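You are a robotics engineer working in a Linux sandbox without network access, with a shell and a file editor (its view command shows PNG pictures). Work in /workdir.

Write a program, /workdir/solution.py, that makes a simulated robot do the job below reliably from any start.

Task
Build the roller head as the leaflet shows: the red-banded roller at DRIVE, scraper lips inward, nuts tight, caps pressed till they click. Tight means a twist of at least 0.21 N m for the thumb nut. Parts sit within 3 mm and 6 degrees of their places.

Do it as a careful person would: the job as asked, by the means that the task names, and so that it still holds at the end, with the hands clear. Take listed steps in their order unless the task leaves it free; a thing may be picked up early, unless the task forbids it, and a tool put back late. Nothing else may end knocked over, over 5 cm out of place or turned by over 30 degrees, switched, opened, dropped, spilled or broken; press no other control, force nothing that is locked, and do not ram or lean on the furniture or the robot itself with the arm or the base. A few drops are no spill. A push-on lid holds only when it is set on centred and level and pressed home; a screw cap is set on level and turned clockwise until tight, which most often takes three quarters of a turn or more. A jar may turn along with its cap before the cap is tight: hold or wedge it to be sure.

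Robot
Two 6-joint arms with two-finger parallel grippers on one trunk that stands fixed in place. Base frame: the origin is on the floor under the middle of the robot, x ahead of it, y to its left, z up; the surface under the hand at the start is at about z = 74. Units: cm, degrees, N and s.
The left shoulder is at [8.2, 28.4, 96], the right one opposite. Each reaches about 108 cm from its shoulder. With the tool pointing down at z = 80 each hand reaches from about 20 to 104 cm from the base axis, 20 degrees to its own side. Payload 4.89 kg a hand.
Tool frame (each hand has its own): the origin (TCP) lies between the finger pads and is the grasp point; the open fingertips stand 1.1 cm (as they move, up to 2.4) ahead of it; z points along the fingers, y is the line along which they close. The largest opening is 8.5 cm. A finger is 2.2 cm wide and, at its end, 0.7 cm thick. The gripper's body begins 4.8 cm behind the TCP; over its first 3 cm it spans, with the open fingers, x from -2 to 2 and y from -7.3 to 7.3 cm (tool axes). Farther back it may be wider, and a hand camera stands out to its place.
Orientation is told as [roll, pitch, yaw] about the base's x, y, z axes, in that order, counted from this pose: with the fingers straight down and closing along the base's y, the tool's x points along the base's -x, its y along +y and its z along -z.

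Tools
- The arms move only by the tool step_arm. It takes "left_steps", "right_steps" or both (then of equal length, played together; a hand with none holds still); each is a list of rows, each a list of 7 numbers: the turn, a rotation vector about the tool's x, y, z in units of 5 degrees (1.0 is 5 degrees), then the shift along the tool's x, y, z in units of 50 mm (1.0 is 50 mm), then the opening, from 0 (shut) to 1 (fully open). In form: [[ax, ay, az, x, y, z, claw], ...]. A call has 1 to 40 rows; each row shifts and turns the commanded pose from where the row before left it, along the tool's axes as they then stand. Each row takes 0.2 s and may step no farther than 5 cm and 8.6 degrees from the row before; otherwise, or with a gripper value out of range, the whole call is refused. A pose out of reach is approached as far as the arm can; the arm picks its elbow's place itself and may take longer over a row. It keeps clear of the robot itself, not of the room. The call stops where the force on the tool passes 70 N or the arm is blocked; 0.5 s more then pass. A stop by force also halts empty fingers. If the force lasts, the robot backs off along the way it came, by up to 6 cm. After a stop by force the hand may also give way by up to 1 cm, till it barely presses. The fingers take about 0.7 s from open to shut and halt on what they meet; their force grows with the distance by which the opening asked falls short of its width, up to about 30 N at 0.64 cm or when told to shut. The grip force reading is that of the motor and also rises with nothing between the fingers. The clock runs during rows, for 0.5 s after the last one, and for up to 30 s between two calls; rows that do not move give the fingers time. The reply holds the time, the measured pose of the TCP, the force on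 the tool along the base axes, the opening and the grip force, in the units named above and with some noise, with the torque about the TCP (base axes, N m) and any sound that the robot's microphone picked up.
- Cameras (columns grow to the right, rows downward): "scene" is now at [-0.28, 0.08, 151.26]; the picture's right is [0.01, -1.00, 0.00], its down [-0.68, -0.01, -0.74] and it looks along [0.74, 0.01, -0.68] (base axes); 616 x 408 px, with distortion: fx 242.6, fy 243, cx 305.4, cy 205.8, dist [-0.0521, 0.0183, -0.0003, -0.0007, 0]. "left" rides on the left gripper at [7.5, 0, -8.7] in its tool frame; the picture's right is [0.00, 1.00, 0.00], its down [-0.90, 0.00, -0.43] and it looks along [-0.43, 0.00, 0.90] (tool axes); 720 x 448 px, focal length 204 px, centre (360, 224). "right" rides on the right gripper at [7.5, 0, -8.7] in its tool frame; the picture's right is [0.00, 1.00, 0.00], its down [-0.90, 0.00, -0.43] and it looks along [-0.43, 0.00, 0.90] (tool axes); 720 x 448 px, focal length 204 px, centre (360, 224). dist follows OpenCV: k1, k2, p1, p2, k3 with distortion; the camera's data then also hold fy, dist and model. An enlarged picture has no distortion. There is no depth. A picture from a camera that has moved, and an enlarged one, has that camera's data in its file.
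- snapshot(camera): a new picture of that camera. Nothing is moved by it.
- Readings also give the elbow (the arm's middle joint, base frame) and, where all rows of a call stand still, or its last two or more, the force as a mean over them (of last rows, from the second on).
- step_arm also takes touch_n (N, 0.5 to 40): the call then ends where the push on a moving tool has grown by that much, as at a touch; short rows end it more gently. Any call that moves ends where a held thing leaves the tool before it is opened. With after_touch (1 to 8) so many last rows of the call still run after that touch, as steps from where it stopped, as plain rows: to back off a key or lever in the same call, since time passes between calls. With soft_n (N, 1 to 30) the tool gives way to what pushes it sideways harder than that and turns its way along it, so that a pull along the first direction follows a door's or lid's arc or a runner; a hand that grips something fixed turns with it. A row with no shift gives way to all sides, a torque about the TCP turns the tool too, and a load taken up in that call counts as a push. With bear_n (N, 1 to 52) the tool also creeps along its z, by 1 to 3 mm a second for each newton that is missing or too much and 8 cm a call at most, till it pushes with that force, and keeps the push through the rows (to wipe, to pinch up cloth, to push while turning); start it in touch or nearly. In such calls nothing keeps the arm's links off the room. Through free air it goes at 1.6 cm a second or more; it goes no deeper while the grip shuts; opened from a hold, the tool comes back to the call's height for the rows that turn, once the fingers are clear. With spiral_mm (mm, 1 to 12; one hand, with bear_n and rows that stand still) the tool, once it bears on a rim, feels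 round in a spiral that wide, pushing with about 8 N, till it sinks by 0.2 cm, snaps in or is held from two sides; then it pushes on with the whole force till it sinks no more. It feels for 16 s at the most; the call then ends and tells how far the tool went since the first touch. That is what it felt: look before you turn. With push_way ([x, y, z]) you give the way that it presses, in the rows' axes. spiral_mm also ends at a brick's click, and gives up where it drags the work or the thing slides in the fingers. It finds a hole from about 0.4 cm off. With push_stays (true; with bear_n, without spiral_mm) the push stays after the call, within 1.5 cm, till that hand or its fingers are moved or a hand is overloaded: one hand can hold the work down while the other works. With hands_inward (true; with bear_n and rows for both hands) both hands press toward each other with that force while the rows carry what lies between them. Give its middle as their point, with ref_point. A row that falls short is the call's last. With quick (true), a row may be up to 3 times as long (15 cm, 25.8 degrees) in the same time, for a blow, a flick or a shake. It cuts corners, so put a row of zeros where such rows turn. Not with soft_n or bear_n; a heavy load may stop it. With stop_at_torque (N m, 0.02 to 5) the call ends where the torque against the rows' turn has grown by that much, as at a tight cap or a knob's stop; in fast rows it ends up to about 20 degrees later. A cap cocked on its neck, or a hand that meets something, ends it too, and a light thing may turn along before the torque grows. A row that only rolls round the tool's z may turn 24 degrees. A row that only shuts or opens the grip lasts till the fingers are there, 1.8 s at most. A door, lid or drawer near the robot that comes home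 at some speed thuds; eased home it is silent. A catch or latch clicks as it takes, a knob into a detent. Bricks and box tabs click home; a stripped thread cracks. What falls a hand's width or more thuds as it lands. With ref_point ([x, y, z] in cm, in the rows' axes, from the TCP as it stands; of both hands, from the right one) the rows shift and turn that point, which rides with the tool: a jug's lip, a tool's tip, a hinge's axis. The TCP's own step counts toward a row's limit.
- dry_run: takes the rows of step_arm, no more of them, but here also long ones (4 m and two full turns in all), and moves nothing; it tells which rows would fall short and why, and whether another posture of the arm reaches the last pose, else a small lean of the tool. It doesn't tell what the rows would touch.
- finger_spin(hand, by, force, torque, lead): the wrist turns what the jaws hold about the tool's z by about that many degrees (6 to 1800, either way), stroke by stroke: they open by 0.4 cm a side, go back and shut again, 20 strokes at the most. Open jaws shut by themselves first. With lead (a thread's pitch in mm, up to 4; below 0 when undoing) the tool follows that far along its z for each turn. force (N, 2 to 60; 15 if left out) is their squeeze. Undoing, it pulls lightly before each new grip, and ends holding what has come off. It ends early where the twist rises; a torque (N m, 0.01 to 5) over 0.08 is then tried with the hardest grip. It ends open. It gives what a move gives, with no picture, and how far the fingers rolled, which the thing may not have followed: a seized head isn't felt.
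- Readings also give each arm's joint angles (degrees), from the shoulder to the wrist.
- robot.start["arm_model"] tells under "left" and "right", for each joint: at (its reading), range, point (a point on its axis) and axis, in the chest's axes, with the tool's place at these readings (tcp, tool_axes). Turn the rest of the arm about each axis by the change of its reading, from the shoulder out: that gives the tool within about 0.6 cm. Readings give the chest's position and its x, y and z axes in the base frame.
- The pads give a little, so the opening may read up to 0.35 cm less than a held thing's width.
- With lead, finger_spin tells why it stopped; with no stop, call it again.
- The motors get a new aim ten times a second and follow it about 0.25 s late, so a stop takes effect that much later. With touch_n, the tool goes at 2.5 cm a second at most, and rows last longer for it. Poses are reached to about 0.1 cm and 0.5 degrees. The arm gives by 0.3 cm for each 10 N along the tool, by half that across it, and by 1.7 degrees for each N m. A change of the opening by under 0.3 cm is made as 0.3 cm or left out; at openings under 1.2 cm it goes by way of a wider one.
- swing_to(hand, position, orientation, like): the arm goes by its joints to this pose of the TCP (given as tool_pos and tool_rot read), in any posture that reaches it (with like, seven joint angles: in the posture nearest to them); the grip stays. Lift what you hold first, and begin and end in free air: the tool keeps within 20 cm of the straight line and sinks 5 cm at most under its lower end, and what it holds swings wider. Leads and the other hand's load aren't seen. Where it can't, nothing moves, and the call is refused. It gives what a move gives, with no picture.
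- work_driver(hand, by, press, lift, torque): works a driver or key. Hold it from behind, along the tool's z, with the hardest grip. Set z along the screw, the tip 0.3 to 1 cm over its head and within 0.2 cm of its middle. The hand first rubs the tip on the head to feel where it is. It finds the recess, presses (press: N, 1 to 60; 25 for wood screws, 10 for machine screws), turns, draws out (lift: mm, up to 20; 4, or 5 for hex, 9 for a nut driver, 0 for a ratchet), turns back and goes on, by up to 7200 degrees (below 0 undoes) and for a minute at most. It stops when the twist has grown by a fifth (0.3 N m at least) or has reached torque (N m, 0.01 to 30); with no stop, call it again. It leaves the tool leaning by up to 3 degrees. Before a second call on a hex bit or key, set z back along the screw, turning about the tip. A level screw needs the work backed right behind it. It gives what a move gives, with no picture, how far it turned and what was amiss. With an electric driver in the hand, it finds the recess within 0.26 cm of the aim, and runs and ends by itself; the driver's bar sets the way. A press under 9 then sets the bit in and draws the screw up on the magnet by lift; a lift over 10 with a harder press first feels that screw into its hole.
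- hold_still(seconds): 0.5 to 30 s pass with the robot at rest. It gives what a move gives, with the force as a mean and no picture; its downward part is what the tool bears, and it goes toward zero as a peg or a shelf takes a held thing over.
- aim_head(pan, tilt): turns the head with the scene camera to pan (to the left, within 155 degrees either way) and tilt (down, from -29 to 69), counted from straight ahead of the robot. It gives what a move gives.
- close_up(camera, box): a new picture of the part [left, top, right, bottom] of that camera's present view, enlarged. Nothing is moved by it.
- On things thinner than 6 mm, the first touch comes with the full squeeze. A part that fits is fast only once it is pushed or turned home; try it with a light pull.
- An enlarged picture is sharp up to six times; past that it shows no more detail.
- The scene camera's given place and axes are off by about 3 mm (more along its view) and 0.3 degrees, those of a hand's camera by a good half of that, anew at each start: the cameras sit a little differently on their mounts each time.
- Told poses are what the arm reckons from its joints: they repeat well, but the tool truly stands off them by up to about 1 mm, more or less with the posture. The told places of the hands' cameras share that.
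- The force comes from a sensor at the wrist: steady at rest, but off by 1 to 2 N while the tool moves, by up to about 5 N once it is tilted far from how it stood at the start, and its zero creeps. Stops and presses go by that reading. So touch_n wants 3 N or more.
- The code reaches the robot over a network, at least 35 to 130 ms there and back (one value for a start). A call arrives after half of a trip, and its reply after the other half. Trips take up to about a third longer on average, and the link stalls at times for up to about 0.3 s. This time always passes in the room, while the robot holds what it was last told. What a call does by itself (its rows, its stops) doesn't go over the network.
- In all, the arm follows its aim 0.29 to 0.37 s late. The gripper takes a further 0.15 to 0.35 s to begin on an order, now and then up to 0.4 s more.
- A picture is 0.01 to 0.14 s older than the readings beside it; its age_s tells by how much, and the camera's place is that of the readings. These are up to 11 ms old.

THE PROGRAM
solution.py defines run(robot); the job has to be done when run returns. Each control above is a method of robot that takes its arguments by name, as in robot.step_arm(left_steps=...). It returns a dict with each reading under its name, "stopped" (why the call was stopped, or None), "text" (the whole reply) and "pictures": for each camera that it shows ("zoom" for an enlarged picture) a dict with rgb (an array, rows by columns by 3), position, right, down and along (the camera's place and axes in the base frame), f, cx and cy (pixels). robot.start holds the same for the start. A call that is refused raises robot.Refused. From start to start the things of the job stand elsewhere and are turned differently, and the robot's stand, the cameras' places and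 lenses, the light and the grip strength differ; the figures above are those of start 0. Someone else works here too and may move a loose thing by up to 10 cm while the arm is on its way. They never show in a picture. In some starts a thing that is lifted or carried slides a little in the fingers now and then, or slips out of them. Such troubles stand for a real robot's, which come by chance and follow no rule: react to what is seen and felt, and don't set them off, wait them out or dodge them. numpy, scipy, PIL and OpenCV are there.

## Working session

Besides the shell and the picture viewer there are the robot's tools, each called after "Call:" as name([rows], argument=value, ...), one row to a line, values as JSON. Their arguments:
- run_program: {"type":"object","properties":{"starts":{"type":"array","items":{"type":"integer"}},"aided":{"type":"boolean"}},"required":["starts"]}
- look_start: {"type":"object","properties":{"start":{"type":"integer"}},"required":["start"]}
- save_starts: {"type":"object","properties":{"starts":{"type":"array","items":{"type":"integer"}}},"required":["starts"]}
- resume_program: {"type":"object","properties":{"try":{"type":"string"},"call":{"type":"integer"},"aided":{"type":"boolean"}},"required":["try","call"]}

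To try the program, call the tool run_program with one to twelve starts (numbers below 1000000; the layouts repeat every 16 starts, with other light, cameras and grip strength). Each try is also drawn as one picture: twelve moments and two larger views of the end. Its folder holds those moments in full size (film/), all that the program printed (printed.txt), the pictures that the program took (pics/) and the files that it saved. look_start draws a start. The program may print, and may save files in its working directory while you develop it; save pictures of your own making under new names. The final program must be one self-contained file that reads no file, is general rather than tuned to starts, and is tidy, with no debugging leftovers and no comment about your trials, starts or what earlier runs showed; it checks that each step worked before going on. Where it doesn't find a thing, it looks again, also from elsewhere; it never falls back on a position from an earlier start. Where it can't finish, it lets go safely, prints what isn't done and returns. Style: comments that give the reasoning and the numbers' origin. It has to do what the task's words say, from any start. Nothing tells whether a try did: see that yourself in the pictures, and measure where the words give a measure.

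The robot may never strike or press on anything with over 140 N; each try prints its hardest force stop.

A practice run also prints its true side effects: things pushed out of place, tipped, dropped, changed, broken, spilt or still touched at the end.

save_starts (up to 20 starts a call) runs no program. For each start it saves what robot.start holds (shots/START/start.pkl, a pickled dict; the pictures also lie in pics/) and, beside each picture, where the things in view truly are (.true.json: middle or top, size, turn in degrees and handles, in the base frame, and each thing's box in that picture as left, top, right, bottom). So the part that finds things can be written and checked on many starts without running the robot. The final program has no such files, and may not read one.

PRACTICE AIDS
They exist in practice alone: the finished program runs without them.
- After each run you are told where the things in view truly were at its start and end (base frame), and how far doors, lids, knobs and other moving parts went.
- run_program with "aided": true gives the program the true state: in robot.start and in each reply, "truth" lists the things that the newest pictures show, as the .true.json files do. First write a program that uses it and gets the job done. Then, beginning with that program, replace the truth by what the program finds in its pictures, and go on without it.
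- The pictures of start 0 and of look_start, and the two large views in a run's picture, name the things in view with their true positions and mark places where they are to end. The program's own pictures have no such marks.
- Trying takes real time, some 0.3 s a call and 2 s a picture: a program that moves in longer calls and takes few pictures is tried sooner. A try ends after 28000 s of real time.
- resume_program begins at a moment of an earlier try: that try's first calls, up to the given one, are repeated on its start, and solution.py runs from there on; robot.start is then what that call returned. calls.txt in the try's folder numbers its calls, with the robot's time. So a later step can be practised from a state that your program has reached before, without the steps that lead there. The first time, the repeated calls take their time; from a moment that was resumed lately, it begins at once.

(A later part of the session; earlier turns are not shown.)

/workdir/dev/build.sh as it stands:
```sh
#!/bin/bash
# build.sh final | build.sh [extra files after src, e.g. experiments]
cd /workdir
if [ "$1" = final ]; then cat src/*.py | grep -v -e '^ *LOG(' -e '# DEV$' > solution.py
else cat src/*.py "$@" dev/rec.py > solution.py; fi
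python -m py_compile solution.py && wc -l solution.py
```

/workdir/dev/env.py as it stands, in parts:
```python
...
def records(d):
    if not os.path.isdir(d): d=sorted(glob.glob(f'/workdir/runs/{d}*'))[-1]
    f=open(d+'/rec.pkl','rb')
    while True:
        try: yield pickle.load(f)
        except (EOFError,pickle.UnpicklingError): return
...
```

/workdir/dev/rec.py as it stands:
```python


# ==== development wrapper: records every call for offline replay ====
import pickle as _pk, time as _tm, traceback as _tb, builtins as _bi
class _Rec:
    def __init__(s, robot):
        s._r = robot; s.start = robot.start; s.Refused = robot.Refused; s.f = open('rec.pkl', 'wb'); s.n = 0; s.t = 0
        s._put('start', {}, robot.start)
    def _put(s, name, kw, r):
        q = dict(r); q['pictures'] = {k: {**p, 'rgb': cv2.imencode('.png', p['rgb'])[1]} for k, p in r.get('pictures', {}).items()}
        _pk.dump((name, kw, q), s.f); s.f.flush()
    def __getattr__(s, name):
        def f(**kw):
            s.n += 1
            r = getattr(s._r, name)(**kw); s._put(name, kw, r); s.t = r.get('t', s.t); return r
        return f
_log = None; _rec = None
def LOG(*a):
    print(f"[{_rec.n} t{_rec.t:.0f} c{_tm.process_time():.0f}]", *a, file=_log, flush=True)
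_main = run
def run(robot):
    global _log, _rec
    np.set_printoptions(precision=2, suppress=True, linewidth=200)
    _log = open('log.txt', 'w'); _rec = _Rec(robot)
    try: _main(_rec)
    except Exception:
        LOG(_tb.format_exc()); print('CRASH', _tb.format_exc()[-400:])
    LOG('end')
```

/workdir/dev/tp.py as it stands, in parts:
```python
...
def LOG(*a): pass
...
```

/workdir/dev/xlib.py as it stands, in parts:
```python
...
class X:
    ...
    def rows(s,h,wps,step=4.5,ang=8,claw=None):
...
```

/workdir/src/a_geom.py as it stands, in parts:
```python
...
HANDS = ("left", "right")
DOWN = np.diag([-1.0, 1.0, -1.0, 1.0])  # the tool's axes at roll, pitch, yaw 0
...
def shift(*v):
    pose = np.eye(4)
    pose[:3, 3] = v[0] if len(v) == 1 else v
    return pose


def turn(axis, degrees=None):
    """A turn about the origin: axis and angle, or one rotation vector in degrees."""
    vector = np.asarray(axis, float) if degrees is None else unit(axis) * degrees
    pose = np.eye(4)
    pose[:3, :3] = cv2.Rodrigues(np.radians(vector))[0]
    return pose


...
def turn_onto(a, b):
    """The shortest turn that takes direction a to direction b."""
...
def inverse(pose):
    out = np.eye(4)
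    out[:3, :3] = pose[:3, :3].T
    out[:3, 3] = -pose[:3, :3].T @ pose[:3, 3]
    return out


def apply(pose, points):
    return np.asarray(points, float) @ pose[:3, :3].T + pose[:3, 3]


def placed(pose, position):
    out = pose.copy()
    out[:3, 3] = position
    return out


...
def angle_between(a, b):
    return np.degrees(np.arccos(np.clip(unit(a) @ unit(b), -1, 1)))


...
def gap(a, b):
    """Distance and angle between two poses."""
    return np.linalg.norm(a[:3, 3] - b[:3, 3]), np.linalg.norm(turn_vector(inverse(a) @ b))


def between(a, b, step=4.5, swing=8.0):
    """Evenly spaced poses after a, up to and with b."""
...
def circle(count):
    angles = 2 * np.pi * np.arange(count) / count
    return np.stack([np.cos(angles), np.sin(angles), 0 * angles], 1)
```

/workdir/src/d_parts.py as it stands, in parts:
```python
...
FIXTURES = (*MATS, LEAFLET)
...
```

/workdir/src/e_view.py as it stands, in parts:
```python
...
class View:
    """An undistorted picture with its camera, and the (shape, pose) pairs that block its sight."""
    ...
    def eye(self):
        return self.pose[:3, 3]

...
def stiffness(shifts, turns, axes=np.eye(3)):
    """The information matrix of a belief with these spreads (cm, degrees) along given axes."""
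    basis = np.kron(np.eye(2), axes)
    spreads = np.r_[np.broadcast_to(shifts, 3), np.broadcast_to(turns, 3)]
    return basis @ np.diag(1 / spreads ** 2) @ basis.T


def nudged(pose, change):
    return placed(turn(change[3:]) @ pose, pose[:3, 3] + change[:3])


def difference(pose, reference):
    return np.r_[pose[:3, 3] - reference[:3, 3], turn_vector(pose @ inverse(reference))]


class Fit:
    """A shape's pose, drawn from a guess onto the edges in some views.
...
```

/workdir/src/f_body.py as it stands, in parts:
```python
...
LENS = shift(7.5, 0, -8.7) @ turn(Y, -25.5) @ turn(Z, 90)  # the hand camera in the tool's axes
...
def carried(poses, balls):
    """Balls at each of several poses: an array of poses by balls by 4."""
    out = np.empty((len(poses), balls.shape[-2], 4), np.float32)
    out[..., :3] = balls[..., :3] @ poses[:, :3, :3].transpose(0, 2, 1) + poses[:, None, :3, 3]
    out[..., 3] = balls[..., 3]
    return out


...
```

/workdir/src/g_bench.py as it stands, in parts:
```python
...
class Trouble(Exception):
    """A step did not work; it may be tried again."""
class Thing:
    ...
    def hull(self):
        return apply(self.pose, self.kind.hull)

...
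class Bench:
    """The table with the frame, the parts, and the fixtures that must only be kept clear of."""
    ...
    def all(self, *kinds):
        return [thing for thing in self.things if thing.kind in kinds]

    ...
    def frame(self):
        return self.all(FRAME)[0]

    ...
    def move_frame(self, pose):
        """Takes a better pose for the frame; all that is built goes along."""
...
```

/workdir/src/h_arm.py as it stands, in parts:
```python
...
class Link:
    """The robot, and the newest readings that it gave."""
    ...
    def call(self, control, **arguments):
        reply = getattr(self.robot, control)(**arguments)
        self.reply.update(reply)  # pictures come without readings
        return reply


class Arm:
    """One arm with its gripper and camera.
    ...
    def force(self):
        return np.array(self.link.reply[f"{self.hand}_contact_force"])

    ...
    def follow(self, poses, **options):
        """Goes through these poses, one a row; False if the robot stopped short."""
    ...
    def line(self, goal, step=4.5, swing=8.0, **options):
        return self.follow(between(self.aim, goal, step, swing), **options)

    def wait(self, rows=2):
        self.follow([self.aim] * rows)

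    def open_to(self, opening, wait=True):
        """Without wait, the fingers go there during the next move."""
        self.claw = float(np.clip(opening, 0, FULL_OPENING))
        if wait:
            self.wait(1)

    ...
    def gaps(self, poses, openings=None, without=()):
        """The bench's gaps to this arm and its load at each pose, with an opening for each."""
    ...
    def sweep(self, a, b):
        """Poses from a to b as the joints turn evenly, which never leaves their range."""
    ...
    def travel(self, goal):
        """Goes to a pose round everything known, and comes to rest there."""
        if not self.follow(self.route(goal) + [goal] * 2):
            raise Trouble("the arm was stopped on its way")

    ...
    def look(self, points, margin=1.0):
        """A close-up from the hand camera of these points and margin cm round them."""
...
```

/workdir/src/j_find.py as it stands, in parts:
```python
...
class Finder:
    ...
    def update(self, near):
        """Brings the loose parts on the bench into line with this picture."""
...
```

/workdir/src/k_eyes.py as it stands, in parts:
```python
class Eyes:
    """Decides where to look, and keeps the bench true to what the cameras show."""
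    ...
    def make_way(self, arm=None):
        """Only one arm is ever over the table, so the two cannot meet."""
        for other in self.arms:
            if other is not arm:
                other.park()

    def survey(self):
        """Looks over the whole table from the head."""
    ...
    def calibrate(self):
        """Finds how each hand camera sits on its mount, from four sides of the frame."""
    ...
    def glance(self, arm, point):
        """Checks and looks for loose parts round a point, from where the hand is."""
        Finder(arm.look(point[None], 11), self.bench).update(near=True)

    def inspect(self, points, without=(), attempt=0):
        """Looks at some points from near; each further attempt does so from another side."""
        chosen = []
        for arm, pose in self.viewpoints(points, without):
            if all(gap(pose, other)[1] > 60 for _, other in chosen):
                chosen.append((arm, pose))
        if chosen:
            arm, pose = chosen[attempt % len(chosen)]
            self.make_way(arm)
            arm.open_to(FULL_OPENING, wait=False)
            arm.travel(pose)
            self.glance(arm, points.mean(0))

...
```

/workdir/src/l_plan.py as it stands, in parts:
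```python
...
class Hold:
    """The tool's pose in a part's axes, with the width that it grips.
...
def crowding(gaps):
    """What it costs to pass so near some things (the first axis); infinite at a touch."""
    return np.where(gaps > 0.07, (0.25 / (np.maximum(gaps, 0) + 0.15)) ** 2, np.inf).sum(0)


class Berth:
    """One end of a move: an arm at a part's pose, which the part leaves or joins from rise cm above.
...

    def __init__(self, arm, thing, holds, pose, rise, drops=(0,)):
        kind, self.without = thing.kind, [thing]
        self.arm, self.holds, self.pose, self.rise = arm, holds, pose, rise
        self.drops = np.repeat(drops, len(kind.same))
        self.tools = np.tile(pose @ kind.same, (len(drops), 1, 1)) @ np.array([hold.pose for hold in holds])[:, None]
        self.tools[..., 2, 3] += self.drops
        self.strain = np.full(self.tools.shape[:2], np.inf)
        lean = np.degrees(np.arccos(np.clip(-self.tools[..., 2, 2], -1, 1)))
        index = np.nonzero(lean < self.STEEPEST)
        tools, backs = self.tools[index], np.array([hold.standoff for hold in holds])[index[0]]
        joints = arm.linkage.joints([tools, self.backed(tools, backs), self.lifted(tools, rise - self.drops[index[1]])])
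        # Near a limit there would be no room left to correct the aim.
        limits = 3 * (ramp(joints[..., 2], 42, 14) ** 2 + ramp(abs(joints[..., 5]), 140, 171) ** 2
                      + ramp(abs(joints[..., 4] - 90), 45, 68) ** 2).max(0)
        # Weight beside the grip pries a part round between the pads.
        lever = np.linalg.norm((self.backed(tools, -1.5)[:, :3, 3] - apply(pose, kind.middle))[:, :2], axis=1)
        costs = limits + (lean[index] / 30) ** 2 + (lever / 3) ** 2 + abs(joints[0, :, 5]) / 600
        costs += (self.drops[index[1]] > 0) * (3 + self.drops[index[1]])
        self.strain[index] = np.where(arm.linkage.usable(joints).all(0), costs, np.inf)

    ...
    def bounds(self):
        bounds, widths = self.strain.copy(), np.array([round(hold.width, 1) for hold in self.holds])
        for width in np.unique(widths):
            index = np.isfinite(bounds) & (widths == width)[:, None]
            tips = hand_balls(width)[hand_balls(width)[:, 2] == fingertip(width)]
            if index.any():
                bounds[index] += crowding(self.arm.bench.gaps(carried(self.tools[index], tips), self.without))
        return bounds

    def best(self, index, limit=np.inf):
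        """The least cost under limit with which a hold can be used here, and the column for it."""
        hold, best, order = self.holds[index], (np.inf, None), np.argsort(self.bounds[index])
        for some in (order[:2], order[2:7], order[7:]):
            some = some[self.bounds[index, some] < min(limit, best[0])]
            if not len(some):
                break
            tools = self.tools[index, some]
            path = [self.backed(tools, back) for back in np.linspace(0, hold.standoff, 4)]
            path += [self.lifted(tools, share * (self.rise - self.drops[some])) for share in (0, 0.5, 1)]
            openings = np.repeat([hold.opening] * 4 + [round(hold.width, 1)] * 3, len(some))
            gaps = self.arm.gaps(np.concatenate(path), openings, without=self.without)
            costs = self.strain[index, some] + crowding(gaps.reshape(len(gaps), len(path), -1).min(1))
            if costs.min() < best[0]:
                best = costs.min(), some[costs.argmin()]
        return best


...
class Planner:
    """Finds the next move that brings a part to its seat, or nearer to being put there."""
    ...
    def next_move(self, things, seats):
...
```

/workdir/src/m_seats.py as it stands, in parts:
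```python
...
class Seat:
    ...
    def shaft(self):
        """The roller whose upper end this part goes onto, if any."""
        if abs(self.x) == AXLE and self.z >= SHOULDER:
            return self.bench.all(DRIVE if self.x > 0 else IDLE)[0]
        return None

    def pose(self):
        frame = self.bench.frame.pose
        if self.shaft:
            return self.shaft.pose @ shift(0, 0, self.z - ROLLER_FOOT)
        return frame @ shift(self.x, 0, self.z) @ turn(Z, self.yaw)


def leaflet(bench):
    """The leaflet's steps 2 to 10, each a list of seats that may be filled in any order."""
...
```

```bash
cd /workdir && python - <<'E'
p='src/h_arm.py'; s=open(p).read()
s=s.replace('''    def wait(self, rows=2):''','''    def home_in(self, goal, within=0.015):
        """Takes out what the joints' friction left of the way to a pose."""
        for _ in range(4):
            self.aim = self.pose
            distance, angle = gap(self.aim, goal)
            LOG("      home_in", difference(self.aim, goal) * [10, 10, 10, 1, 1, 1])
            if distance < within and angle < 8 * within:
                break
            self.follow(between(self.aim, goal) + [goal])

    def wait(self, rows=2):''')
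open(p,'w').write(s)
p='src/k_eyes.py'; s=open(p).read()
s=s.replace('''    def inspect(self''','''    def measure(self, thing, views, slack, belief):
        """Fits one thing in close-ups, leaving out what others hide."""
        others = [(other.kind.shape, other.pose) for other in self.bench.things
                  if other is not thing and other.kind not in FIXTURES
                  and np.linalg.norm(other.middle - thing.middle) < other.kind.radius + thing.kind.radius + 8]
        views = [View(view.rgb, view.pose, view.focal, view.centre, view.blockers + others) for view in views]
        fit = Fit(thing.kind.shape, thing.pose, views, slack, belief)
        LOG(f"    measure {thing.kind.name} score {fit.score:.2f} share {fit.share:.2f} mm/deg", difference(fit.pose, thing.pose) * [10, 10, 10, 1, 1, 1])
        return fit

    def inspect(self''')
open(p,'w').write(s)
E
cat > src/n_work.py <<'E'

# ---------------------------------------------------------------------------
# Handling the parts
# ---------------------------------------------------------------------------

def following(kind, old, new):
    """The least move that takes a part from one pose to the like of another."""
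    if len(kind.same) > 4:  # round, so its turn about its own axis means nothing
        axes = turn_onto(old[:3, 2], new[:3, 2])
        return shift(apply(new, kind.middle)) @ axes @ shift(-apply(old, kind.middle))
    return min(new @ kind.same, key=lambda pose: gap(pose, old)[1]) @ inverse(old)


class Fitter:
    """Builds the roller head."""

    def __init__(self, robot):
        self.link, self.bench = Link(robot), Bench()
        self.arms = [Arm(self.link, hand, self.bench) for hand in HANDS]
        self.eyes = Eyes(self.link, self.bench, self.arms)
        self.planner = Planner(self.bench, self.arms)

    def pick(self, move):
        arm, thing, hold, planned = move.arm, move.thing, move.hold, move.thing.pose
        self.eyes.make_way(arm)
        arm.open_to(hold.opening + 2, wait=False)
        arm.travel(move.pick @ shift(0, 0, -hold.standoff))
        self.eyes.glance(arm, thing.middle)
        if thing not in self.bench.things:
            raise Trouble(f"the {thing.kind.name} is gone")
        fit = self.eyes.measure(thing, [arm.look(thing.hull(), 0.5)], 0.15, stiffness(0.2, 1))
        thing.pose = fit.pose
        tool = following(thing.kind, planned, thing.pose) @ move.pick
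        distance, angle = gap(tool, move.pick)
        if distance > 1 or angle > 6:
            raise Trouble(f"the {thing.kind.name} has moved")
        arm.open_to(hold.opening, wait=False)
        arm.home_in(tool @ shift(0, 0, -hold.standoff), 0.05)
        if not arm.line(tool, 0.5, touch_n=6):
            LOG("  approach stopped", difference(arm.pose, tool), arm.force)
        arm.home_in(tool, 0.04)
        arm.open_to(0)
        LOG("  gripped", arm.opening, hold.width, arm.force, self.link.reply[f"{arm.hand}_grip_force"])
        if not -0.5 < arm.opening - hold.width < 0.3:
            raise Trouble(f"the fingers missed the {thing.kind.name}")
        arm.load, arm.grasp, thing.held = thing, inverse(arm.pose) @ thing.pose, True
        self.check_grasp(arm)  # DEV
        if not arm.follow(between(arm.aim, shift(Planner.LIFT * Z) @ arm.aim, 0.6) + [shift(Planner.LIFT * Z) @ arm.aim] * 2):
            raise Trouble(f"the {thing.kind.name} did not come up")
        LOG("  lifted", arm.force)
        self.check_grasp(arm)

    def check_grasp(self, arm, views=None):
        """Measures how the part really sits in the fingers."""
        thing = arm.load
        fit = self.eyes.measure(thing, views or [arm.look(thing.hull(), 0.5)], 0.3, stiffness(0.3, 3))
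        if fit.score < 0.4:
            raise Trouble(f"the {thing.kind.name} has shifted in the fingers")
        thing.pose, arm.grasp = fit.pose, inverse(arm.pose) @ fit.pose
        LOG("    grasp middle", apply(arm.grasp, thing.kind.middle), "axis", arm.grasp[:3, 2] * 57.3)

    def line_up(self, arm, seat):
        """Measures the part in the fingers and its seat from one place, so that errors cancel."""
        bench, thing = self.bench, arm.load
        mouth = apply(seat.pose(), seat.depth * Z + circle(8))
        near = arm.look(np.concatenate([thing.hull(), mouth, mouth - 1.5 * Z]), 0.3)
        wide = arm.look(bench.frame.hull())
        self.check_grasp(arm, [near])
        fit = self.eyes.measure(bench.frame, [near, wide], 0.2, stiffness(0.2, 0.2))
        if fit.score < 0.35:
            raise Trouble("the frame has moved")
        bench.move_frame(fit.pose)
        if seat.shaft:
            seat.shaft.pose = self.eyes.measure(seat.shaft, [near], 0.1, stiffness([0.02, 0.02, 0.02], [0.3, 0.3, 4])).pose

    def place(self, move):
        arm, thing, seat = move.arm, move.thing, move.seat
        hold = Hold(thing.kind, inverse(arm.grasp), move.hold.width)
        berth = Berth(arm, thing, [hold], move.end.pose, move.end.rise, np.unique(move.end.drops), 0.15)
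        cost, column = berth.best(0)
        if column is None:
            raise Trouble(f"the {thing.kind.name} sits badly in the fingers")
        drop = berth.drops[column]
        goal = shift(-drop * Z) @ berth.tools[0, column] @ arm.grasp
        arm.travel(shift(berth.rise * Z) @ goal @ inverse(arm.grasp))
        if seat:
            for _ in range(3):
                self.line_up(arm, seat)
                goal = following(thing.kind, goal, seat.pose()) @ goal
                tool = shift(berth.rise * Z) @ goal @ inverse(arm.grasp)
                far = gap(arm.pose, tool)
                arm.home_in(tool)
                if far[0] < 0.25 and far[1] < 2:
                    break
        else:
            self.check_grasp(arm)
        self.lower(arm, shift(drop * Z) @ goal)
        arm.open_to(hold.opening)
        arm.load, thing.held, thing.pose, thing.built = None, False, goal, bool(seat)
        arm.line(arm.aim @ shift(0, 0, -hold.standoff), 1.0)
        if seat:
            seat.part = thing
            self.eyes.measure(thing, [arm.look(thing.hull(), 0.5)], 0.2, stiffness(0.2, 3))
        else:
            thing.inspected = False

    def lower(self, arm, goal):
        tool, rest = goal @ inverse(arm.grasp), arm.force
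        done = arm.line(shift(-0.15 * Z) @ tool, 0.4, touch_n=6)
        LOG("  lowered", done, difference(arm.pose, tool) * [10, 10, 10, 1, 1, 1], arm.force - rest, self.link.reply["stopped"])
        arm.wait(3)
        LOG("  then", difference(arm.pose, tool) * [10, 10, 10, 1, 1, 1], arm.force - rest)
        if arm.pose[2, 3] - tool[2, 3] > 0.15:
            raise Trouble("stuck")

    def fill(self, seats):
        """Makes one move toward filling one of these seats."""
        bench, kind = self.bench, seats[0].kind
        things = [thing for thing in bench.all(kind) if thing.loose]
        move = self.planner.next_move(things, [seat for seat in seats if seat.kind is kind])
        if not move.thing.inspected:
            self.eyes.inspect(apply(move.thing.pose, kind.core), [move.thing])
            return
        LOG("MOVE", kind.name, move.arm.hand, move.seat and move.seat.name, round(move.cost, 1), "lean", round(angle_between(move.pick[:3, 2], -Z)))
        self.pick(move)
        self.place(move)

E
cat > dev/x3.py <<'E'
def run(robot):
    F=Fitter(robot); F.eyes.survey(); F.eyes.calibrate()
    for step in leaflet(F.bench)[:5]:
        while any(not s.part for s in step):
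            F.fill([s for s in step if not s.part])
E
python - <<'E'
p='/workdir/src/l_plan.py'; s=open(p).read()
s=s.replace("pose, rise, drops=(0,)):\n        kind, self.without = thing.kind, [thing]","pose, rise, drops=(0,), grace=0.0):\n        kind, self.without, self.grace = thing.kind, [thing], grace")
s=s.replace("crowding(self.arm.bench.gaps(carried(self.tools[index], tips), self.without))","crowding(self.arm.bench.gaps(carried(self.tools[index], tips), self.without) + self.grace)")
s=s.replace("crowding(gaps.reshape(len(gaps), len(path), -1).min(1))","crowding(gaps.reshape(len(gaps), len(path), -1).min(1) + self.grace)")
open(p,'w').write(s)
p='/workdir/src/h_arm.py'; s=open(p).read()
s=s.replace('''        return np.array(self.link.reply[f"{self.hand}_contact_force"])''','''        """In the base's axes; the mean, if the last call ended on still rows."""
        return np.array(self.link.reply.get(f"{self.hand}_mean force") or self.link.reply[f"{self.hand}_contact_force"])''')
s=s.replace('''        self.reply.update(reply)  # pictures come without readings''','''        if "t" in reply:  # pictures come without readings
            self.reply = reply''')
open(p,'w').write(s)
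E
dev/build.sh dev/x3.py; python - <<'E'
exec(open('/workdir/dev/env.py').read())
print({(n,'t' in r,'left_tool_pos' in r) for n,kw,r in records('010_start16')})
E
```

```text
2020 solution.py
{('aim_head', True, True), ('step_arm', True, True), ('close_up', False, False), ('start', True, True), ('snapshot', False, False)}
```

Call:
run_program(starts=[0])

```text
start 0: the program ran to its end; ended at 258 s after 171 calls; force stops 0; side effects: head scraper1 is still touched; picture: runs/011_start0/film.png
truly, at the start (base frame, cm): roller head frame middle [83.6, 3.6, 81.3], turned -92.0 degrees; bronze bush middle [74.9, 47.8, 74.9], turned -94.0 degrees; bronze bush middle [76.9, 16.8, 74.9], turned -173.0 degrees; bronze bush middle [78.1, 38.8, 75.7], turned 80.0 degrees; bronze bush middle [69.4, 28.9, 74.9], turned -98.0 degrees; idle roller middle [90.1, 44.8, 82.3], turned 27.0 degrees; roller scraper middle [84.2, 39.6, 79.6], turned -90.0 degrees; nylon gear middle [70.9, 4.6, 74.7], turned 125.0 degrees; drive roller middle [101.7, 35.9, 82.2], turned 124.0 degrees; roller scraper middle [83.8, 34.2, 79.6], turned 28.0 degrees; nylon gear middle [85.2, -25.8, 75.5], turned -80.0 degrees; bearing plate middle [93.7, -24.5, 76.3], turned -90.0 degrees; chain sprocket middle [83.8, -44.3, 74.7], turned 35.0 degrees; thumb nut middle [78.7, -14.6, 75.6], turned -32.0 degrees; green shaft cap middle [68.8, -24.3, 74.7], turned 66.0 degrees; thumb nut middle [75.5, -5.0, 74.8], turned 2.0 degrees
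truly, at the end (base frame, cm): roller head frame middle [83.6, 3.6, 81.3], turned -92.0 degrees; bronze bush middle [74.9, 47.8, 74.9], turned -94.0 degrees; bronze bush middle [83.7, 6.2, 76.1], turned 155.0 degrees; bronze bush middle [78.1, 38.8, 75.7], turned 80.0 degrees; bronze bush middle [83.5, 1.0, 76.1], turned -131.0 degrees; idle roller middle [83.8, 6.2, 82.9], turned -17.0 degrees; roller scraper middle [84.2, 39.6, 79.6], turned -90.0 degrees; nylon gear middle [70.9, 4.6, 74.7], turned 125.0 degrees; drive roller middle [83.5, 1.0, 83.6], turned 102.0 degrees; roller scraper middle [83.8, 10.8, 81.3], turned -93.0 degrees; nylon gear middle [85.2, -25.8, 75.5], turned -80.0 degrees; bearing plate middle [93.7, -24.5, 76.3], turned -90.0 degrees; chain sprocket middle [83.8, -44.3, 74.7], turned 35.0 degrees; thumb nut middle [78.7, -14.6, 75.6], turned -32.0 degrees; green shaft cap middle [68.8, -24.3, 74.7], turned 66.0 degrees; thumb nut middle [75.5, -5.0, 74.8], turned 2.0 degrees
CRASH run
    F.fill([s for s in step if not s.part])
    ~~~~~~^^^^^^^^^^^^^^^^^^^^^^^^^^^^^^^^^
  File "solution.py", line 1986, in fill
    self.place(move)
    ~~~~~~~~~~^^^^^^
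  File "solution.py", line 1957, in place
    self.lower(arm, shift(drop * Z) @ goal)
    ~~~~~~~~~~^^^^^^^^^^^^^^^^^^^^^^^^^^^^^
  File "solution.py", line 1974, in lower
    raise Trouble("stuck")
<run_path>.Trouble: stuck
```

```bash
cd /workdir && cat > dev/lg.sh <<'E'
#!/bin/bash
# lg.sh RUNGLOB [grep -v patterns...] : compact log
d=$(ls -d /workdir/runs/$1* | tail -1); shift
sed -n '/MOVE/,$p' $d/log.txt | grep -v -e review -e ' share .* worth' "$@" | sed -E 's/ c[0-9]+\]/]/; s/ +/ /g; s/\[ /[/g; s/ \]/]/g' | cut -c1-200
E
chmod +x dev/lg.sh; dev/lg.sh 011 | head -70
```

```text
[31 t61] MOVE bush left bush at the IDLE end 1.1 lean 0
[35 t74] measure bush score 0.82 share 1.00 mm/deg [-0.35 -0.36 0.09 -0.04 0.62 -0.]
[35 t74] home_in [-0.61 -1.07 -0.7 -0.26 -0.63 -0.2]
[36 t75] home_in [0.59 0.43 -0.4 0.24 -0.13 0.39]
[37 t76] home_in [-0.51 0.43 0.4 -0.26 -0.13 -0.1]
[38 t78] home_in [0.69 0.33 -0.4 0.24 0.17 -0.11]
[40 t81] home_in [-0.27 -0.64 0.3 -0.26 0.17 -0.1]
[41 t82] home_in [-0.57 -0.04 0.3 0.14 -0.23 0.29]
[42 t83] home_in [0.43 0.16 0.3 0.14 0.37 -0.21]
[43 t84] home_in [0.43 0.06 -0.9 0.14 -0.23 -0.21]
[45 t86] gripped 2.56 2.6 [0.22 -0.07 0.58] 30.3
[46 t86] measure bush score 0.80 share 0.83 mm/deg [0.19 -0.06 0.33 0.06 -0.41 -0.]
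[46 t86] grasp middle [-0.06 0. 2.52] axis [0.18 -0.42 -57.3]
[47 t89] lifted [0.16 0.03 -0.47]
[48 t89] measure bush score 0.78 share 0.83 mm/deg [0.09 -0.01 -0.11 -0.04 -0.07 0.]
[48 t89] grasp middle [-0.07 0. 2.53] axis [0.26 -0.39 -57.3]
[51 t93] measure bush score 0.75 share 0.83 mm/deg [-0.12 0.11 0.26 0.1 -0. -0.]
[51 t93] grasp middle [-0.05 0. 2.51] axis [0.21 -0.47 -57.3]
[51 t93] measure frame score 0.64 share 0.60 mm/deg [0.26 0.68 0.33 0.17 0.01 0.06]
[51 t93] home_in [-0.29 0.09 0.77 -0.3 0.13 0.35]
[52 t94] home_in [-0.29 -0.01 -0.33 -0.35 -0.32 -0.16]
[53 t96] home_in [-0.29 -0.11 -0.23 0.2 0.17 -0.16]
[54 t96] home_in [0.61 0.09 0.17 0.2 0.17 0.34]
[56 t100] lowered True [-0.59 -0.21 0.47 0.1 -0.36 -0.16] [-0.5 0. 3.1] None
[57 t101] then [-0.49 -0.21 0.47 0.1 -0.36 -0.16] [-0.43 0.22 3.4]
[60 t104] measure bush score 0.85 share 0.98 mm/deg [-0.08 -0.42 0.06 -0.37 0. -0.]
[60 t104] MOVE bush left bush at the DRIVE end 1.1 lean 0
[63 t108] measure bush score 0.82 share 1.00 mm/deg [-0.37 0.07 0.18 0.09 0.56 -0.]
[63 t108] home_in [-1.42 -0.11 0.35 -0.28 -0.92 -0.37]
[64 t110] home_in [-0.32 -0.31 -0.55 0.23 0.07 0.23]
[65 t111] home_in [0.78 -0.21 0.55 0.23 0.07 0.23]
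[66 t112] home_in [-0.22 -0.31 -0.75 -0.27 0.08 -0.26]
[68 t115] home_in [0.26 0.45 0.65 -0.27 0.08 -0.26]
[69 t116] home_in [-0.84 -0.45 -0.15 0.23 -0.43 0.23]
[70 t117] home_in [0.56 0.95 -0.25 0.23 0.07 0.23]
[71 t118] home_in [-0.44 -0.15 -0.15 -0.27 0.08 -0.26]
[73 t121] gripped 2.56 2.6 [0.28 0.35 0.31] 29.8
[74 t121] measure bush score 0.79 share 0.83 mm/deg [0.06 -0.13 0.39 -0.1 -0.37 0.]
[74 t121] grasp middle [0.04 -0. 2.59] axis [0.44 0.23 -57.3]
[75 t123] lifted [0.52 -0.07 -0.56]
[76 t123] measure bush score 0.78 share 0.83 mm/deg [0.1 0.01 -0.16 0.04 -0. -0.]
[76 t123] grasp middle [0.03 -0. 2.61] axis [0.44 0.18 -57.3]
[79 t128] measure bush score 0.75 share 0.83 mm/deg [-0.14 0.1 0.29 0.07 0.02 0.]
[79 t128] grasp middle [0.05 -0. 2.58] axis [0.4 0.14 -57.3]
[79 t128] measure frame score 0.71 share 0.59 mm/deg [-0.24 -0.03 0.06 -0.26 -0. -0.11]
[79 t128] home_in [0.65 -0.37 0.65 0.53 -0.09 0.44]
[80 t130] home_in [0.15 -0.07 -0.15 -0.06 -0.08 -0.26]
[81 t131] home_in [0.15 -0.07 -0.25 -0.06 -0.08 -0.26]
[82 t132] home_in [-0.35 0.83 -0.05 -0.1 0.42 0.24]
[84 t135] lowered True [0.05 -0.37 0.45 -0.06 -0.08 0.24] [-1. -0.3 3.] None
[85 t136] then [0.05 -0.37 0.45 -0.06 -0.08 0.24] [-0.84 -0.27 3.2]
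[88 t139] measure bush score 0.85 share 0.98 mm/deg [0.2 -0.7 0.02 -0.08 0.04 -0.]
[90 t145] MOVE drive roller left drive roller at the DRIVE end 1.2 lean 20
[93 t147] measure drive roller score 0.82 share 1.00 mm/deg [0.06 0.04 -0.06 0.03 -0. 0.28]
[93 t147] home_in [-0.42 -0.41 0.72 -0.04 -0.22 -0.13]
[94 t149] home_in [0.68 -0.41 1.02 -0.04 -0.22 -0.13]
[95 t150] home_in [-0.32 0.29 -0.68 -0.08 0.28 0.37]
[96 t151] home_in [-0.22 0.19 0.22 -0.08 0.28 -0.13]
[97 t155] home_in [0.48 0.64 -0.06 -0.05 -0.12 -0.13]
[98 t156] home_in [-0.22 -0.36 -0.46 0.32 -0.1 0.2]
[99 t157] home_in [-0.32 -0.36 -0.46 -0.24 -0.14 0.2]
[100 t158] home_in [0.58 0.64 0.94 0.23 -0.11 -0.33]
[102 t160] gripped 1.2 1.2 [0.31 -0.36 -0.35] 29.7
[103 t160] measure drive roller score 0.73 share 0.78 mm/deg [0. -0.16 -0.4 -0. 0.04 0.48]
[103 t160] grasp middle [1.85 0. 7.25] axis [-19.37 -0.06 -53.93]
[104 t163] lifted [0.5 -0.57 -4.41]
[105 t163] measure drive roller score 0.72 share 0.78 mm/deg [0.12 -0.09 -0.05 -0.05 -0.03 0.2]
[105 t163] grasp middle [1.85 -0. 7.26] axis [-19.35 -0.01 -53.94]
[108 t167] measure drive roller score 0.76 share 0.78 mm/deg [-0.01 0.14 -0. 0.03 -0.01 0.35]
[108 t167] grasp middle [1.85 0.01 7.26] axis [-19.35 -0.04 -53.93]
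```

```bash
cd /workdir && python - <<'E'
exec(open('/workdir/dev/env.py').read())
np.set_printoptions(precision=3)
R=list(records('011_start0'))
for i in [*range(32,46),*range(93,102)]:
    n,kw,r=R[i]
    if n=='step_arm':
        s=np.array(kw['left_steps']); print(i,len(s),r['left_tool_pos'],r['left_tool_rot'],(s.sum(0)[:6]*5).round(2),r['left_joint angles'])
    else:
        p=r['pictures']['zoom']; C=np.eye(4); C[:3]=np.array([p[k] for k in('right','down','along','position')]).T; T=C@inverse(LENS); print(i,'cam',T[:3,3],Rotation.from_matrix((T@DOWN)[:3,:3]).as_euler('xyz',degrees=True))
E
```

```text
Traceback (most recent call last):
  File "<stdin>", line 7, in <module>
KeyError: 'left_steps'
```

```bash
cd /workdir && python - <<'E'
exec(open('/workdir/dev/env.py').read())
np.set_printoptions(precision=3)
R=list(records('011_start0'))
for i in [*range(33,47),*range(93,104)]:
    n,kw,r=R[i]
    if n=='step_arm':
        s=np.array(kw['left_steps']); print(i,len(s),r['left_tool_pos'],r['left_tool_rot'],(s.sum(0)[:6]*5).round(2),r['left_joint angles'])
    else:
        p=r['pictures']['zoom']; C=np.eye(4); C[:3]=np.array([p[k] for k in('right','down','along','position')]).T; T=C@inverse(LENS); print(i,'cam',T[:3,3],Rotation.from_matrix((T@DOWN)[:3,:3]).as_euler('xyz',degrees=True))
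E
```

```text
33 20 [76.96, 16.7, 80.95] [-0.3, 0.1, -0.2] [  0.14   0.13  -0.01 -35.04 -39.1   23.08] [9.3, 46.1, 0.0, 75.2, 121.2, 89.7, 9.1]
34 cam [76.881 16.75  81.073] [-0.289  0.057 -0.12 ]
35 cam [76.882 16.779 81.084] [-0.31   0.049 -0.112]
36 2 [77.08, 16.85, 80.98] [0.2, 0.6, 0.4] [-0.26  0.63 -0.21 -0.06  0.11 -0.07] [9.3, 46.4, 0.0, 74.4, 120.2, 90.1, 9.7]
37 2 [76.97, 16.85, 81.06] [-0.3, 0.6, -0.1] [ 0.24  0.13  0.39  0.06 -0.04 -0.04] [9.1, 46.1, 0.0, 74.8, 120.3, 89.6, 9.0]
38 2 [77.09, 16.84, 80.98] [0.2, 0.9, -0.1] [-0.26  0.13 -0.11 -0.05 -0.04  0.04] [9.3, 46.5, 0.0, 74.0, 119.6, 90.1, 9.2]
39 2 [76.99, 16.72, 81.09] [-0.3, 0.9, -0.1] [ 0.24 -0.17 -0.11  0.07 -0.03 -0.04] [9.2, 46.3, 0.0, 74.3, 119.7, 89.6, 9.1]
40 7 [76.95, 16.74, 77.55] [-0.3, 0.9, -0.1] [0.  0.  0.  0.  0.  3.5] [9.2, 48.9, 0.0, 75.3, 123.4, 89.6, 9.1]
41 2 [76.92, 16.8, 77.55] [0.1, 0.5, 0.3] [-0.26 -0.17 -0.11 -0.03  0.06  0.03] [9.3, 48.8, 0.0, 75.7, 123.9, 90.0, 9.6]
42 2 [77.02, 16.82, 77.55] [0.1, 1.1, -0.2] [ 0.14  0.23  0.29 -0.06  0.    0.03] [9.3, 49.1, 0.0, 75.0, 123.0, 89.9, 9.0]
43 2 [77.02, 16.81, 77.43] [0.1, 0.5, -0.2] [ 0.15 -0.37 -0.21  0.04 -0.02  0.03] [9.3, 49.0, 0.0, 75.5, 123.9, 90.0, 9.1]
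44 2 [76.92, 16.81, 77.54] [-0.4, 0.5, 0.3] [ 0.14  0.23 -0.21  0.04 -0.01 -0.09] [9.1, 48.7, 0.0, 75.9, 124.1, 89.5, 9.4]
45 1 [76.92, 16.81, 77.55] [-0.4, 0.5, 0.3] [0. 0. 0. 0. 0. 0.] [9.1, 48.7, 0.0, 75.9, 124.1, 89.5, 9.4]
46 cam [76.852 16.833 77.654] [-0.443  0.51   0.312]
93 cam [98.662 35.724 93.751] [ -0.148 -20.294   3.748]
94 2 [98.83, 35.71, 93.69] [-0.1, -20.3, 3.7] [-0.1   0.22 -0.11 -0.02  0.04  0.08] [-4.5, 56.8, 0.0, 42.5, 119.6, 89.6, -0.8]
95 2 [98.73, 35.78, 93.52] [-0.1, -19.8, 4.2] [-0.1   0.22 -0.11  0.1   0.05  0.07] [-4.5, 57.0, 0.0, 42.1, 118.9, 89.8, -0.3]
96 2 [98.74, 35.77, 93.61] [-0.1, -19.8, 3.7] [ 0.07 -0.28  0.36 -0.05 -0.03 -0.05] [-4.5, 57.0, 0.0, 42.0, 118.8, 89.6, -0.8]
97 14 [101.05, 35.96, 87.44] [-0.1, -20.2, 3.7] [-0.1  -0.28 -0.11 -0.03 -0.01  6.57] [-4.6, 63.9, 0.0, 38.0, 122.0, 89.6, -0.8]
98 2 [100.98, 35.86, 87.4] [0.3, -20.2, 3.9] [-0.1   0.12 -0.11  0.05 -0.06 -0.02] [-4.4, 63.8, 0.0, 38.2, 122.2, 90.1, -0.4]
99 2 [100.97, 35.86, 87.4] [-0.3, -20.2, 4.1] [ 0.37  0.12  0.08 -0.04  0.03 -0.03] [-4.5, 63.7, 0.0, 38.3, 122.2, 89.6, -0.4]
100 2 [101.06, 35.96, 87.54] [0.2, -20.2, 3.4] [-0.16  0.12  0.27 -0.05  0.03 -0.03] [-4.5, 63.9, 0.0, 37.8, 121.9, 89.9, -1.0]
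101 2 [100.97, 35.88, 87.43] [-0.1, -19.8, 3.9] [ 0.1   0.12 -0.39  0.09 -0.06  0.07] [-4.5, 64.0, 0.0, 37.5, 121.3, 89.7, -0.5]
102 1 [100.97, 35.88, 87.43] [-0.1, -19.8, 4.0] [0. 0. 0. 0. 0. 0.] [-4.5, 64.0, 0.0, 37.5, 121.3, 89.7, -0.5]
103 cam [100.905  35.914  87.54 ] [ -0.141 -19.834   3.982]
```

```bash
cd /workdir && dev/lg.sh 011 -e home_in -e 'grasp middle' | sed -n '/t167/,$p' | grep -v -e File -e '~~' | head -42
```

```text
[108 t167] measure drive roller score 0.76 share 0.78 mm/deg [-0.01 0.14 -0. 0.03 -0.01 0.35]
[108 t167] measure frame score 0.82 share 0.89 mm/deg [-0.4 -0.61 0.4 0.03 0.08 0.14]
[113 t174] lowered True [0.11 -0.32 0.21 -0.17 -0.22 0.04] [0.8 0.4 4.7] None
[114 t175] then [-0.09 -0.32 0.21 -0.17 -0.22 0.04] [1.17 0.39 6.13]
[117 t179] measure drive roller score 0.82 share 1.00 mm/deg [0.19 -0.41 0.15 -0.03 -0.03 -0.35]
[119 t185] MOVE idle roller left idle roller at the IDLE end 0.3 lean 0
[122 t189] measure idle roller score 0.72 share 1.00 mm/deg [0.03 -0.01 -0.36 -0.05 0.03 1.13]
[131 t201] gripped 1.2 1.2 [-0.01 0.47 -0.16] 29.9
[132 t201] measure idle roller score 0.74 share 0.74 mm/deg [-0.19 0.17 -0.54 0.52 0.21 1.72]
[133 t204] lifted [0.4 0.06 -4.14]
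[134 t204] measure idle roller score 0.72 share 0.75 mm/deg [0.08 -0.08 0.04 -0.04 -0.04 0.21]
[137 t209] measure idle roller score 0.73 share 0.73 mm/deg [-0.46 -0.45 0.06 -0.25 0.21 0.1]
[137 t209] measure frame score 0.78 share 0.72 mm/deg [0.57 -0.02 -0.17 -0.04 -0.15 0.02]
[142 t216] lowered True [0.91 0.38 0.11 -0.25 -0.17 0.24] [-0.2 0. 3.9] None
[143 t217] then [0.91 0.38 0.11 -0.16 -0.22 0.24] [0.12 -0.26 4.48]
[146 t221] measure idle roller score 0.72 share 1.00 mm/deg [0.3 0.31 0.49 0.02 0.07 0.13]
[146 t221] MOVE scraper left scraper at the IDLE end 0.5 lean 0
[149 t224] measure scraper score 0.94 share 1.00 mm/deg [0. 0.3 0.21 0.01 -0.08 0.01]
[159 t238] gripped 2.0 2.0 [0.31 -0.07 0.24] 30.0
[160 t238] measure scraper score 0.91 share 0.70 mm/deg [0.04 -0.39 0.2 -0.75 -0.44 -0.01]
[161 t240] lifted [0.05 -0.07 -0.86]
[162 t240] measure scraper score 0.93 share 0.70 mm/deg [0.13 0.07 -0.17 0.01 -0.01 -0.04]
[165 t244] measure scraper score 0.90 share 0.70 mm/deg [-0.03 -0.03 -0.18 0.08 0.03 -0.15]
[165 t244] measure frame score 0.81 share 0.51 mm/deg [-0.53 0.2 0.43 0.19 0.07 -0.16]
[170 t257] lowered False [-0.2 0.48 2.82 -0.1 0.36 -0.06] [4.5 -1.3 -0.7] stopped in row 35 (left hand): the force on the tool changed by as much as was asked; the commanded pose now lies on the row's
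[171 t258] then [-0.2 0.48 2.92 -0.1 0.36 -0.06] [4.63 -1.09 -0.59]
[171 t258] Traceback (most recent call last):
 try: _main(_rec)
 F.fill([s for s in step if not s.part])
 self.place(move)
 self.lower(arm, shift(drop * Z) @ goal)
 raise Trouble("stuck")
<run_path>.Trouble: stuck

[171 t258] end
```

```bash
cd /workdir && cat > dev/x4.py <<'E'
def run(robot):
    link=Link(robot); bench=Bench(); a=Arm(link,'left',bench)
    P=placed(turn(Z,27)@turn(Y,-18)@DOWN,[70.03,30.04,100.02])
    a.follow(a.sweep(a.aim,P)+[P]*4)
    def series(tag,step,n):
        for i in range(n):
            g=nudged(a.aim,np.array(step,float)); a.follow([g]*4)
            LOG(tag,difference(a.aim,P)*[10,10,10,1,1,1],difference(a.pose,P)*[10,10,10,1,1,1])
    series('0',[0]*6,1)
    series('x',[.025,0,0,0,0,0],9); series('-x',[-.025,0,0,0,0,0],6)
    series('y',[0,.13,0,0,0,0],5)
    series('z',[0,0,-.37,0,0,0],4)
    series('rz',[0,0,0,0,0,.15],7)
    series('rx',[0,0,0,1.2,0,0],4)
E
dev/build.sh dev/x4.py; python - <<'E'
exec(open('/workdir/dev/env.py').read())
print(list(records('011_start0'))[170][2]['stopped'])
E
```

```text
2029 solution.py
stopped in row 35 (left hand): the force on the tool changed by as much as was asked; the commanded pose now lies on the row's line, as far along as the tool got
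```

Call:
run_program(starts=[0])

```text
start 0: the program ran to its end; ended at 56 s after 37 calls; force stops 0; side effects: none; picture: runs/012_start0/film.png
truly, at the start (base frame, cm): roller head frame middle [83.6, 3.6, 81.3], turned -92.0 degrees; bronze bush middle [74.9, 47.8, 74.9], turned -94.0 degrees; bronze bush middle [76.9, 16.8, 74.9], turned -173.0 degrees; bronze bush middle [78.1, 38.8, 75.7], turned 80.0 degrees; bronze bush middle [69.4, 28.9, 74.9], turned -98.0 degrees; idle roller middle [90.1, 44.8, 82.3], turned 27.0 degrees; roller scraper middle [84.2, 39.6, 79.6], turned -90.0 degrees; nylon gear middle [70.9, 4.6, 74.7], turned 125.0 degrees; drive roller middle [101.7, 35.9, 82.2], turned 124.0 degrees; roller scraper middle [83.8, 34.2, 79.6], turned 28.0 degrees; nylon gear middle [85.2, -25.8, 75.5], turned -80.0 degrees; bearing plate middle [93.7, -24.5, 76.3], turned -90.0 degrees; chain sprocket middle [83.8, -44.3, 74.7], turned 35.0 degrees; thumb nut middle [78.7, -14.6, 75.6], turned -32.0 degrees; green shaft cap middle [68.8, -24.3, 74.7], turned 66.0 degrees; thumb nut middle [75.5, -5.0, 74.8], turned 2.0 degrees
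truly, at the end (base frame, cm): roller head frame middle [83.6, 3.6, 81.3], turned -92.0 degrees; bronze bush middle [74.9, 47.8, 74.9], turned -94.0 degrees; bronze bush middle [76.9, 16.8, 74.9], turned -173.0 degrees; bronze bush middle [78.1, 38.8, 75.7], turned 80.0 degrees; bronze bush middle [69.4, 28.9, 74.9], turned -98.0 degrees; idle roller middle [90.1, 44.8, 82.3], turned 27.0 degrees; roller scraper middle [84.2, 39.6, 79.6], turned -90.0 degrees; nylon gear middle [70.9, 4.6, 74.7], turned 125.0 degrees; drive roller middle [101.7, 35.9, 82.2], turned 124.0 degrees; roller scraper middle [83.8, 34.2, 79.6], turned 28.0 degrees; nylon gear middle [85.2, -25.8, 75.5], turned -80.0 degrees; bearing plate middle [93.7, -24.5, 76.3], turned -90.0 degrees; chain sprocket middle [83.8, -44.3, 74.7], turned 35.0 degrees; thumb nut middle [78.7, -14.6, 75.6], turned -32.0 degrees; green shaft cap middle [68.8, -24.3, 74.7], turned 66.0 degrees; thumb nut middle [75.5, -5.0, 74.8], turned 2.0 degrees
```

```bash
cd /workdir && cut -d']' -f2- runs/012*/log.txt | sed -E 's/ +/ /g'
```

```text
 0 [0. 0. 0. 0. 0. 0.] [-0.5 -0.3 0.4 0.12 0.18 0.06]
 x [0.25 0. 0. 0. 0. 0. ] [ 0.5 -0.2 0.4 0.12 0.18 0.06]
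 x [0.5 0. 0. 0. 0. 0. ] [ 0.5 -0.2 0.4 0.12 0.18 0.06]
 x [0.75 0. 0. 0. 0. 0. ] [ 0.5 -0.2 0.4 0.12 0.18 0.06]
 x [1. 0. 0. 0. 0. 0.] [ 0.5 -0.2 0.4 0.12 0.18 0.06]
 x [1.25 0. 0. 0. 0. 0. ] [ 1.4 -0.3 0.4 0.12 0.18 0.06]
 x [1.5 0. 0. 0. 0. 0. ] [ 1.4 -0.2 0.4 0.12 0.18 0.06]
 x [1.75 0. 0. 0. 0. 0. ] [ 1.4 -0.3 0.5 0.12 0.18 0.06]
 x [2. 0. 0. 0. 0. 0.] [ 1.4 -0.3 0.5 0.12 0.18 0.06]
 x [2.25 0. 0. 0. 0. 0. ] [ 2.4 -0.2 -0.8 0.12 0.18 0.06]
 -x [2. 0. 0. 0. 0. 0.] [ 2.4 -0.2 -0.8 0.12 0.18 0.06]
 -x [1.75 0. 0. 0. 0. 0. ] [ 1.2 -0.4 -0.6 0.12 0.18 0.06]
 -x [1.5 0. 0. 0. 0. 0. ] [ 1.2 -0.4 -0.6 0.12 0.18 0.06]
 -x [1.25 0. 0. 0. 0. 0. ] [ 1.2 -0.4 -0.6 0.12 0.18 0.06]
 -x [1. 0. 0. 0. 0. 0.] [ 1.2 -0.4 -0.6 0.12 0.18 0.06]
 -x [0.75 0. 0. 0. 0. 0. ] [ 0.7 -0.2 0.3 0.12 0.18 0.06]
 y [0.75 1.3 0. 0. 0. 0. ] [0.7 0.7 0.5 0.12 0.18 0.06]
 y [0.75 2.6 0. 0. 0. 0. ] [0.7 2.6 0.2 0.12 0.18 0.06]
 y [0.75 3.9 0. 0. 0. 0. ] [0.7 4. 0.4 0.12 0.18 0.06]
 y [0.75 5.2 0. 0. 0. 0. ] [0.6 4.8 0.5 0.12 0.18 0.06]
 y [0.75 6.5 0. 0. 0. 0. ] [0.3 6.9 0.3 0.12 0.18 0.06]
 z [ 0.75 6.5 -3.7 0. 0. 0. ] [ 0.6 6.9 -3.6 0.12 0.18 0.06]
 z [ 0.75 6.5 -7.4 0. 0. 0. ] [ 0.5 7. -7.3 0.12 0.18 0.06]
 z [ 0.75 6.5 -11.1 0. 0. 0. ] [ 1.5 6.9 -11.4 0.12 0.18 0.06]
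 z [ 0.75 6.5 -14.8 0. 0. 0. ] [ 1.4 7. -14.3 0.12 0.18 0.06]
 rz [ 0.75 6.5 -14.8 -0. 0. 0.15] [ 1.4 7. -14.3 0.12 0.18 0.06]
 rz [ 0.75 6.5 -14.8 -0. 0. 0.3 ] [ 1.4 7. -14.3 0.12 0.18 0.06]
 rz [ 0.75 6.5 -14.8 -0. 0. 0.45] [ 1.5 7. -14.3 0.12 0.18 0.56]
 rz [ 0.75 6.5 -14.8 -0. 0. 0.6 ] [ 1.5 7. -14.3 0.12 0.18 0.56]
 rz [ 0.75 6.5 -14.8 -0. 0. 0.75] [ 1.5 7. -14.3 0.12 0.18 0.56]
 rz [ 0.75 6.5 -14.8 -0. 0. 0.9 ] [ 1.5 7. -14.3 0.12 0.18 1.06]
 rz [ 0.75 6.5 -14.8 -0. 0. 1.05] [ 1.5 7. -14.3 0.12 0.18 1.06]
 rx [ 0.75 6.5 -14.8 1.2 -0.01 1.05] [ 1.5 6.8 -14.4 1.15 0.26 1.07]
 rx [ 0.75 6.5 -14.8 2.4 -0.02 1.05] [ 1.5 6.6 -14.4 2.14 0.2 1.06]
 rx [ 0.75 6.5 -14.8 3.6 -0.03 1.05] [ 1.5 6.5 -14.4 3.72 0.21 1.06]
 rx [ 0.75 6.5 -14.8 4.8 -0.04 1.05] [ 1.6 6.6 -14.2 4.83 0.09 1.1 ]
 end
```

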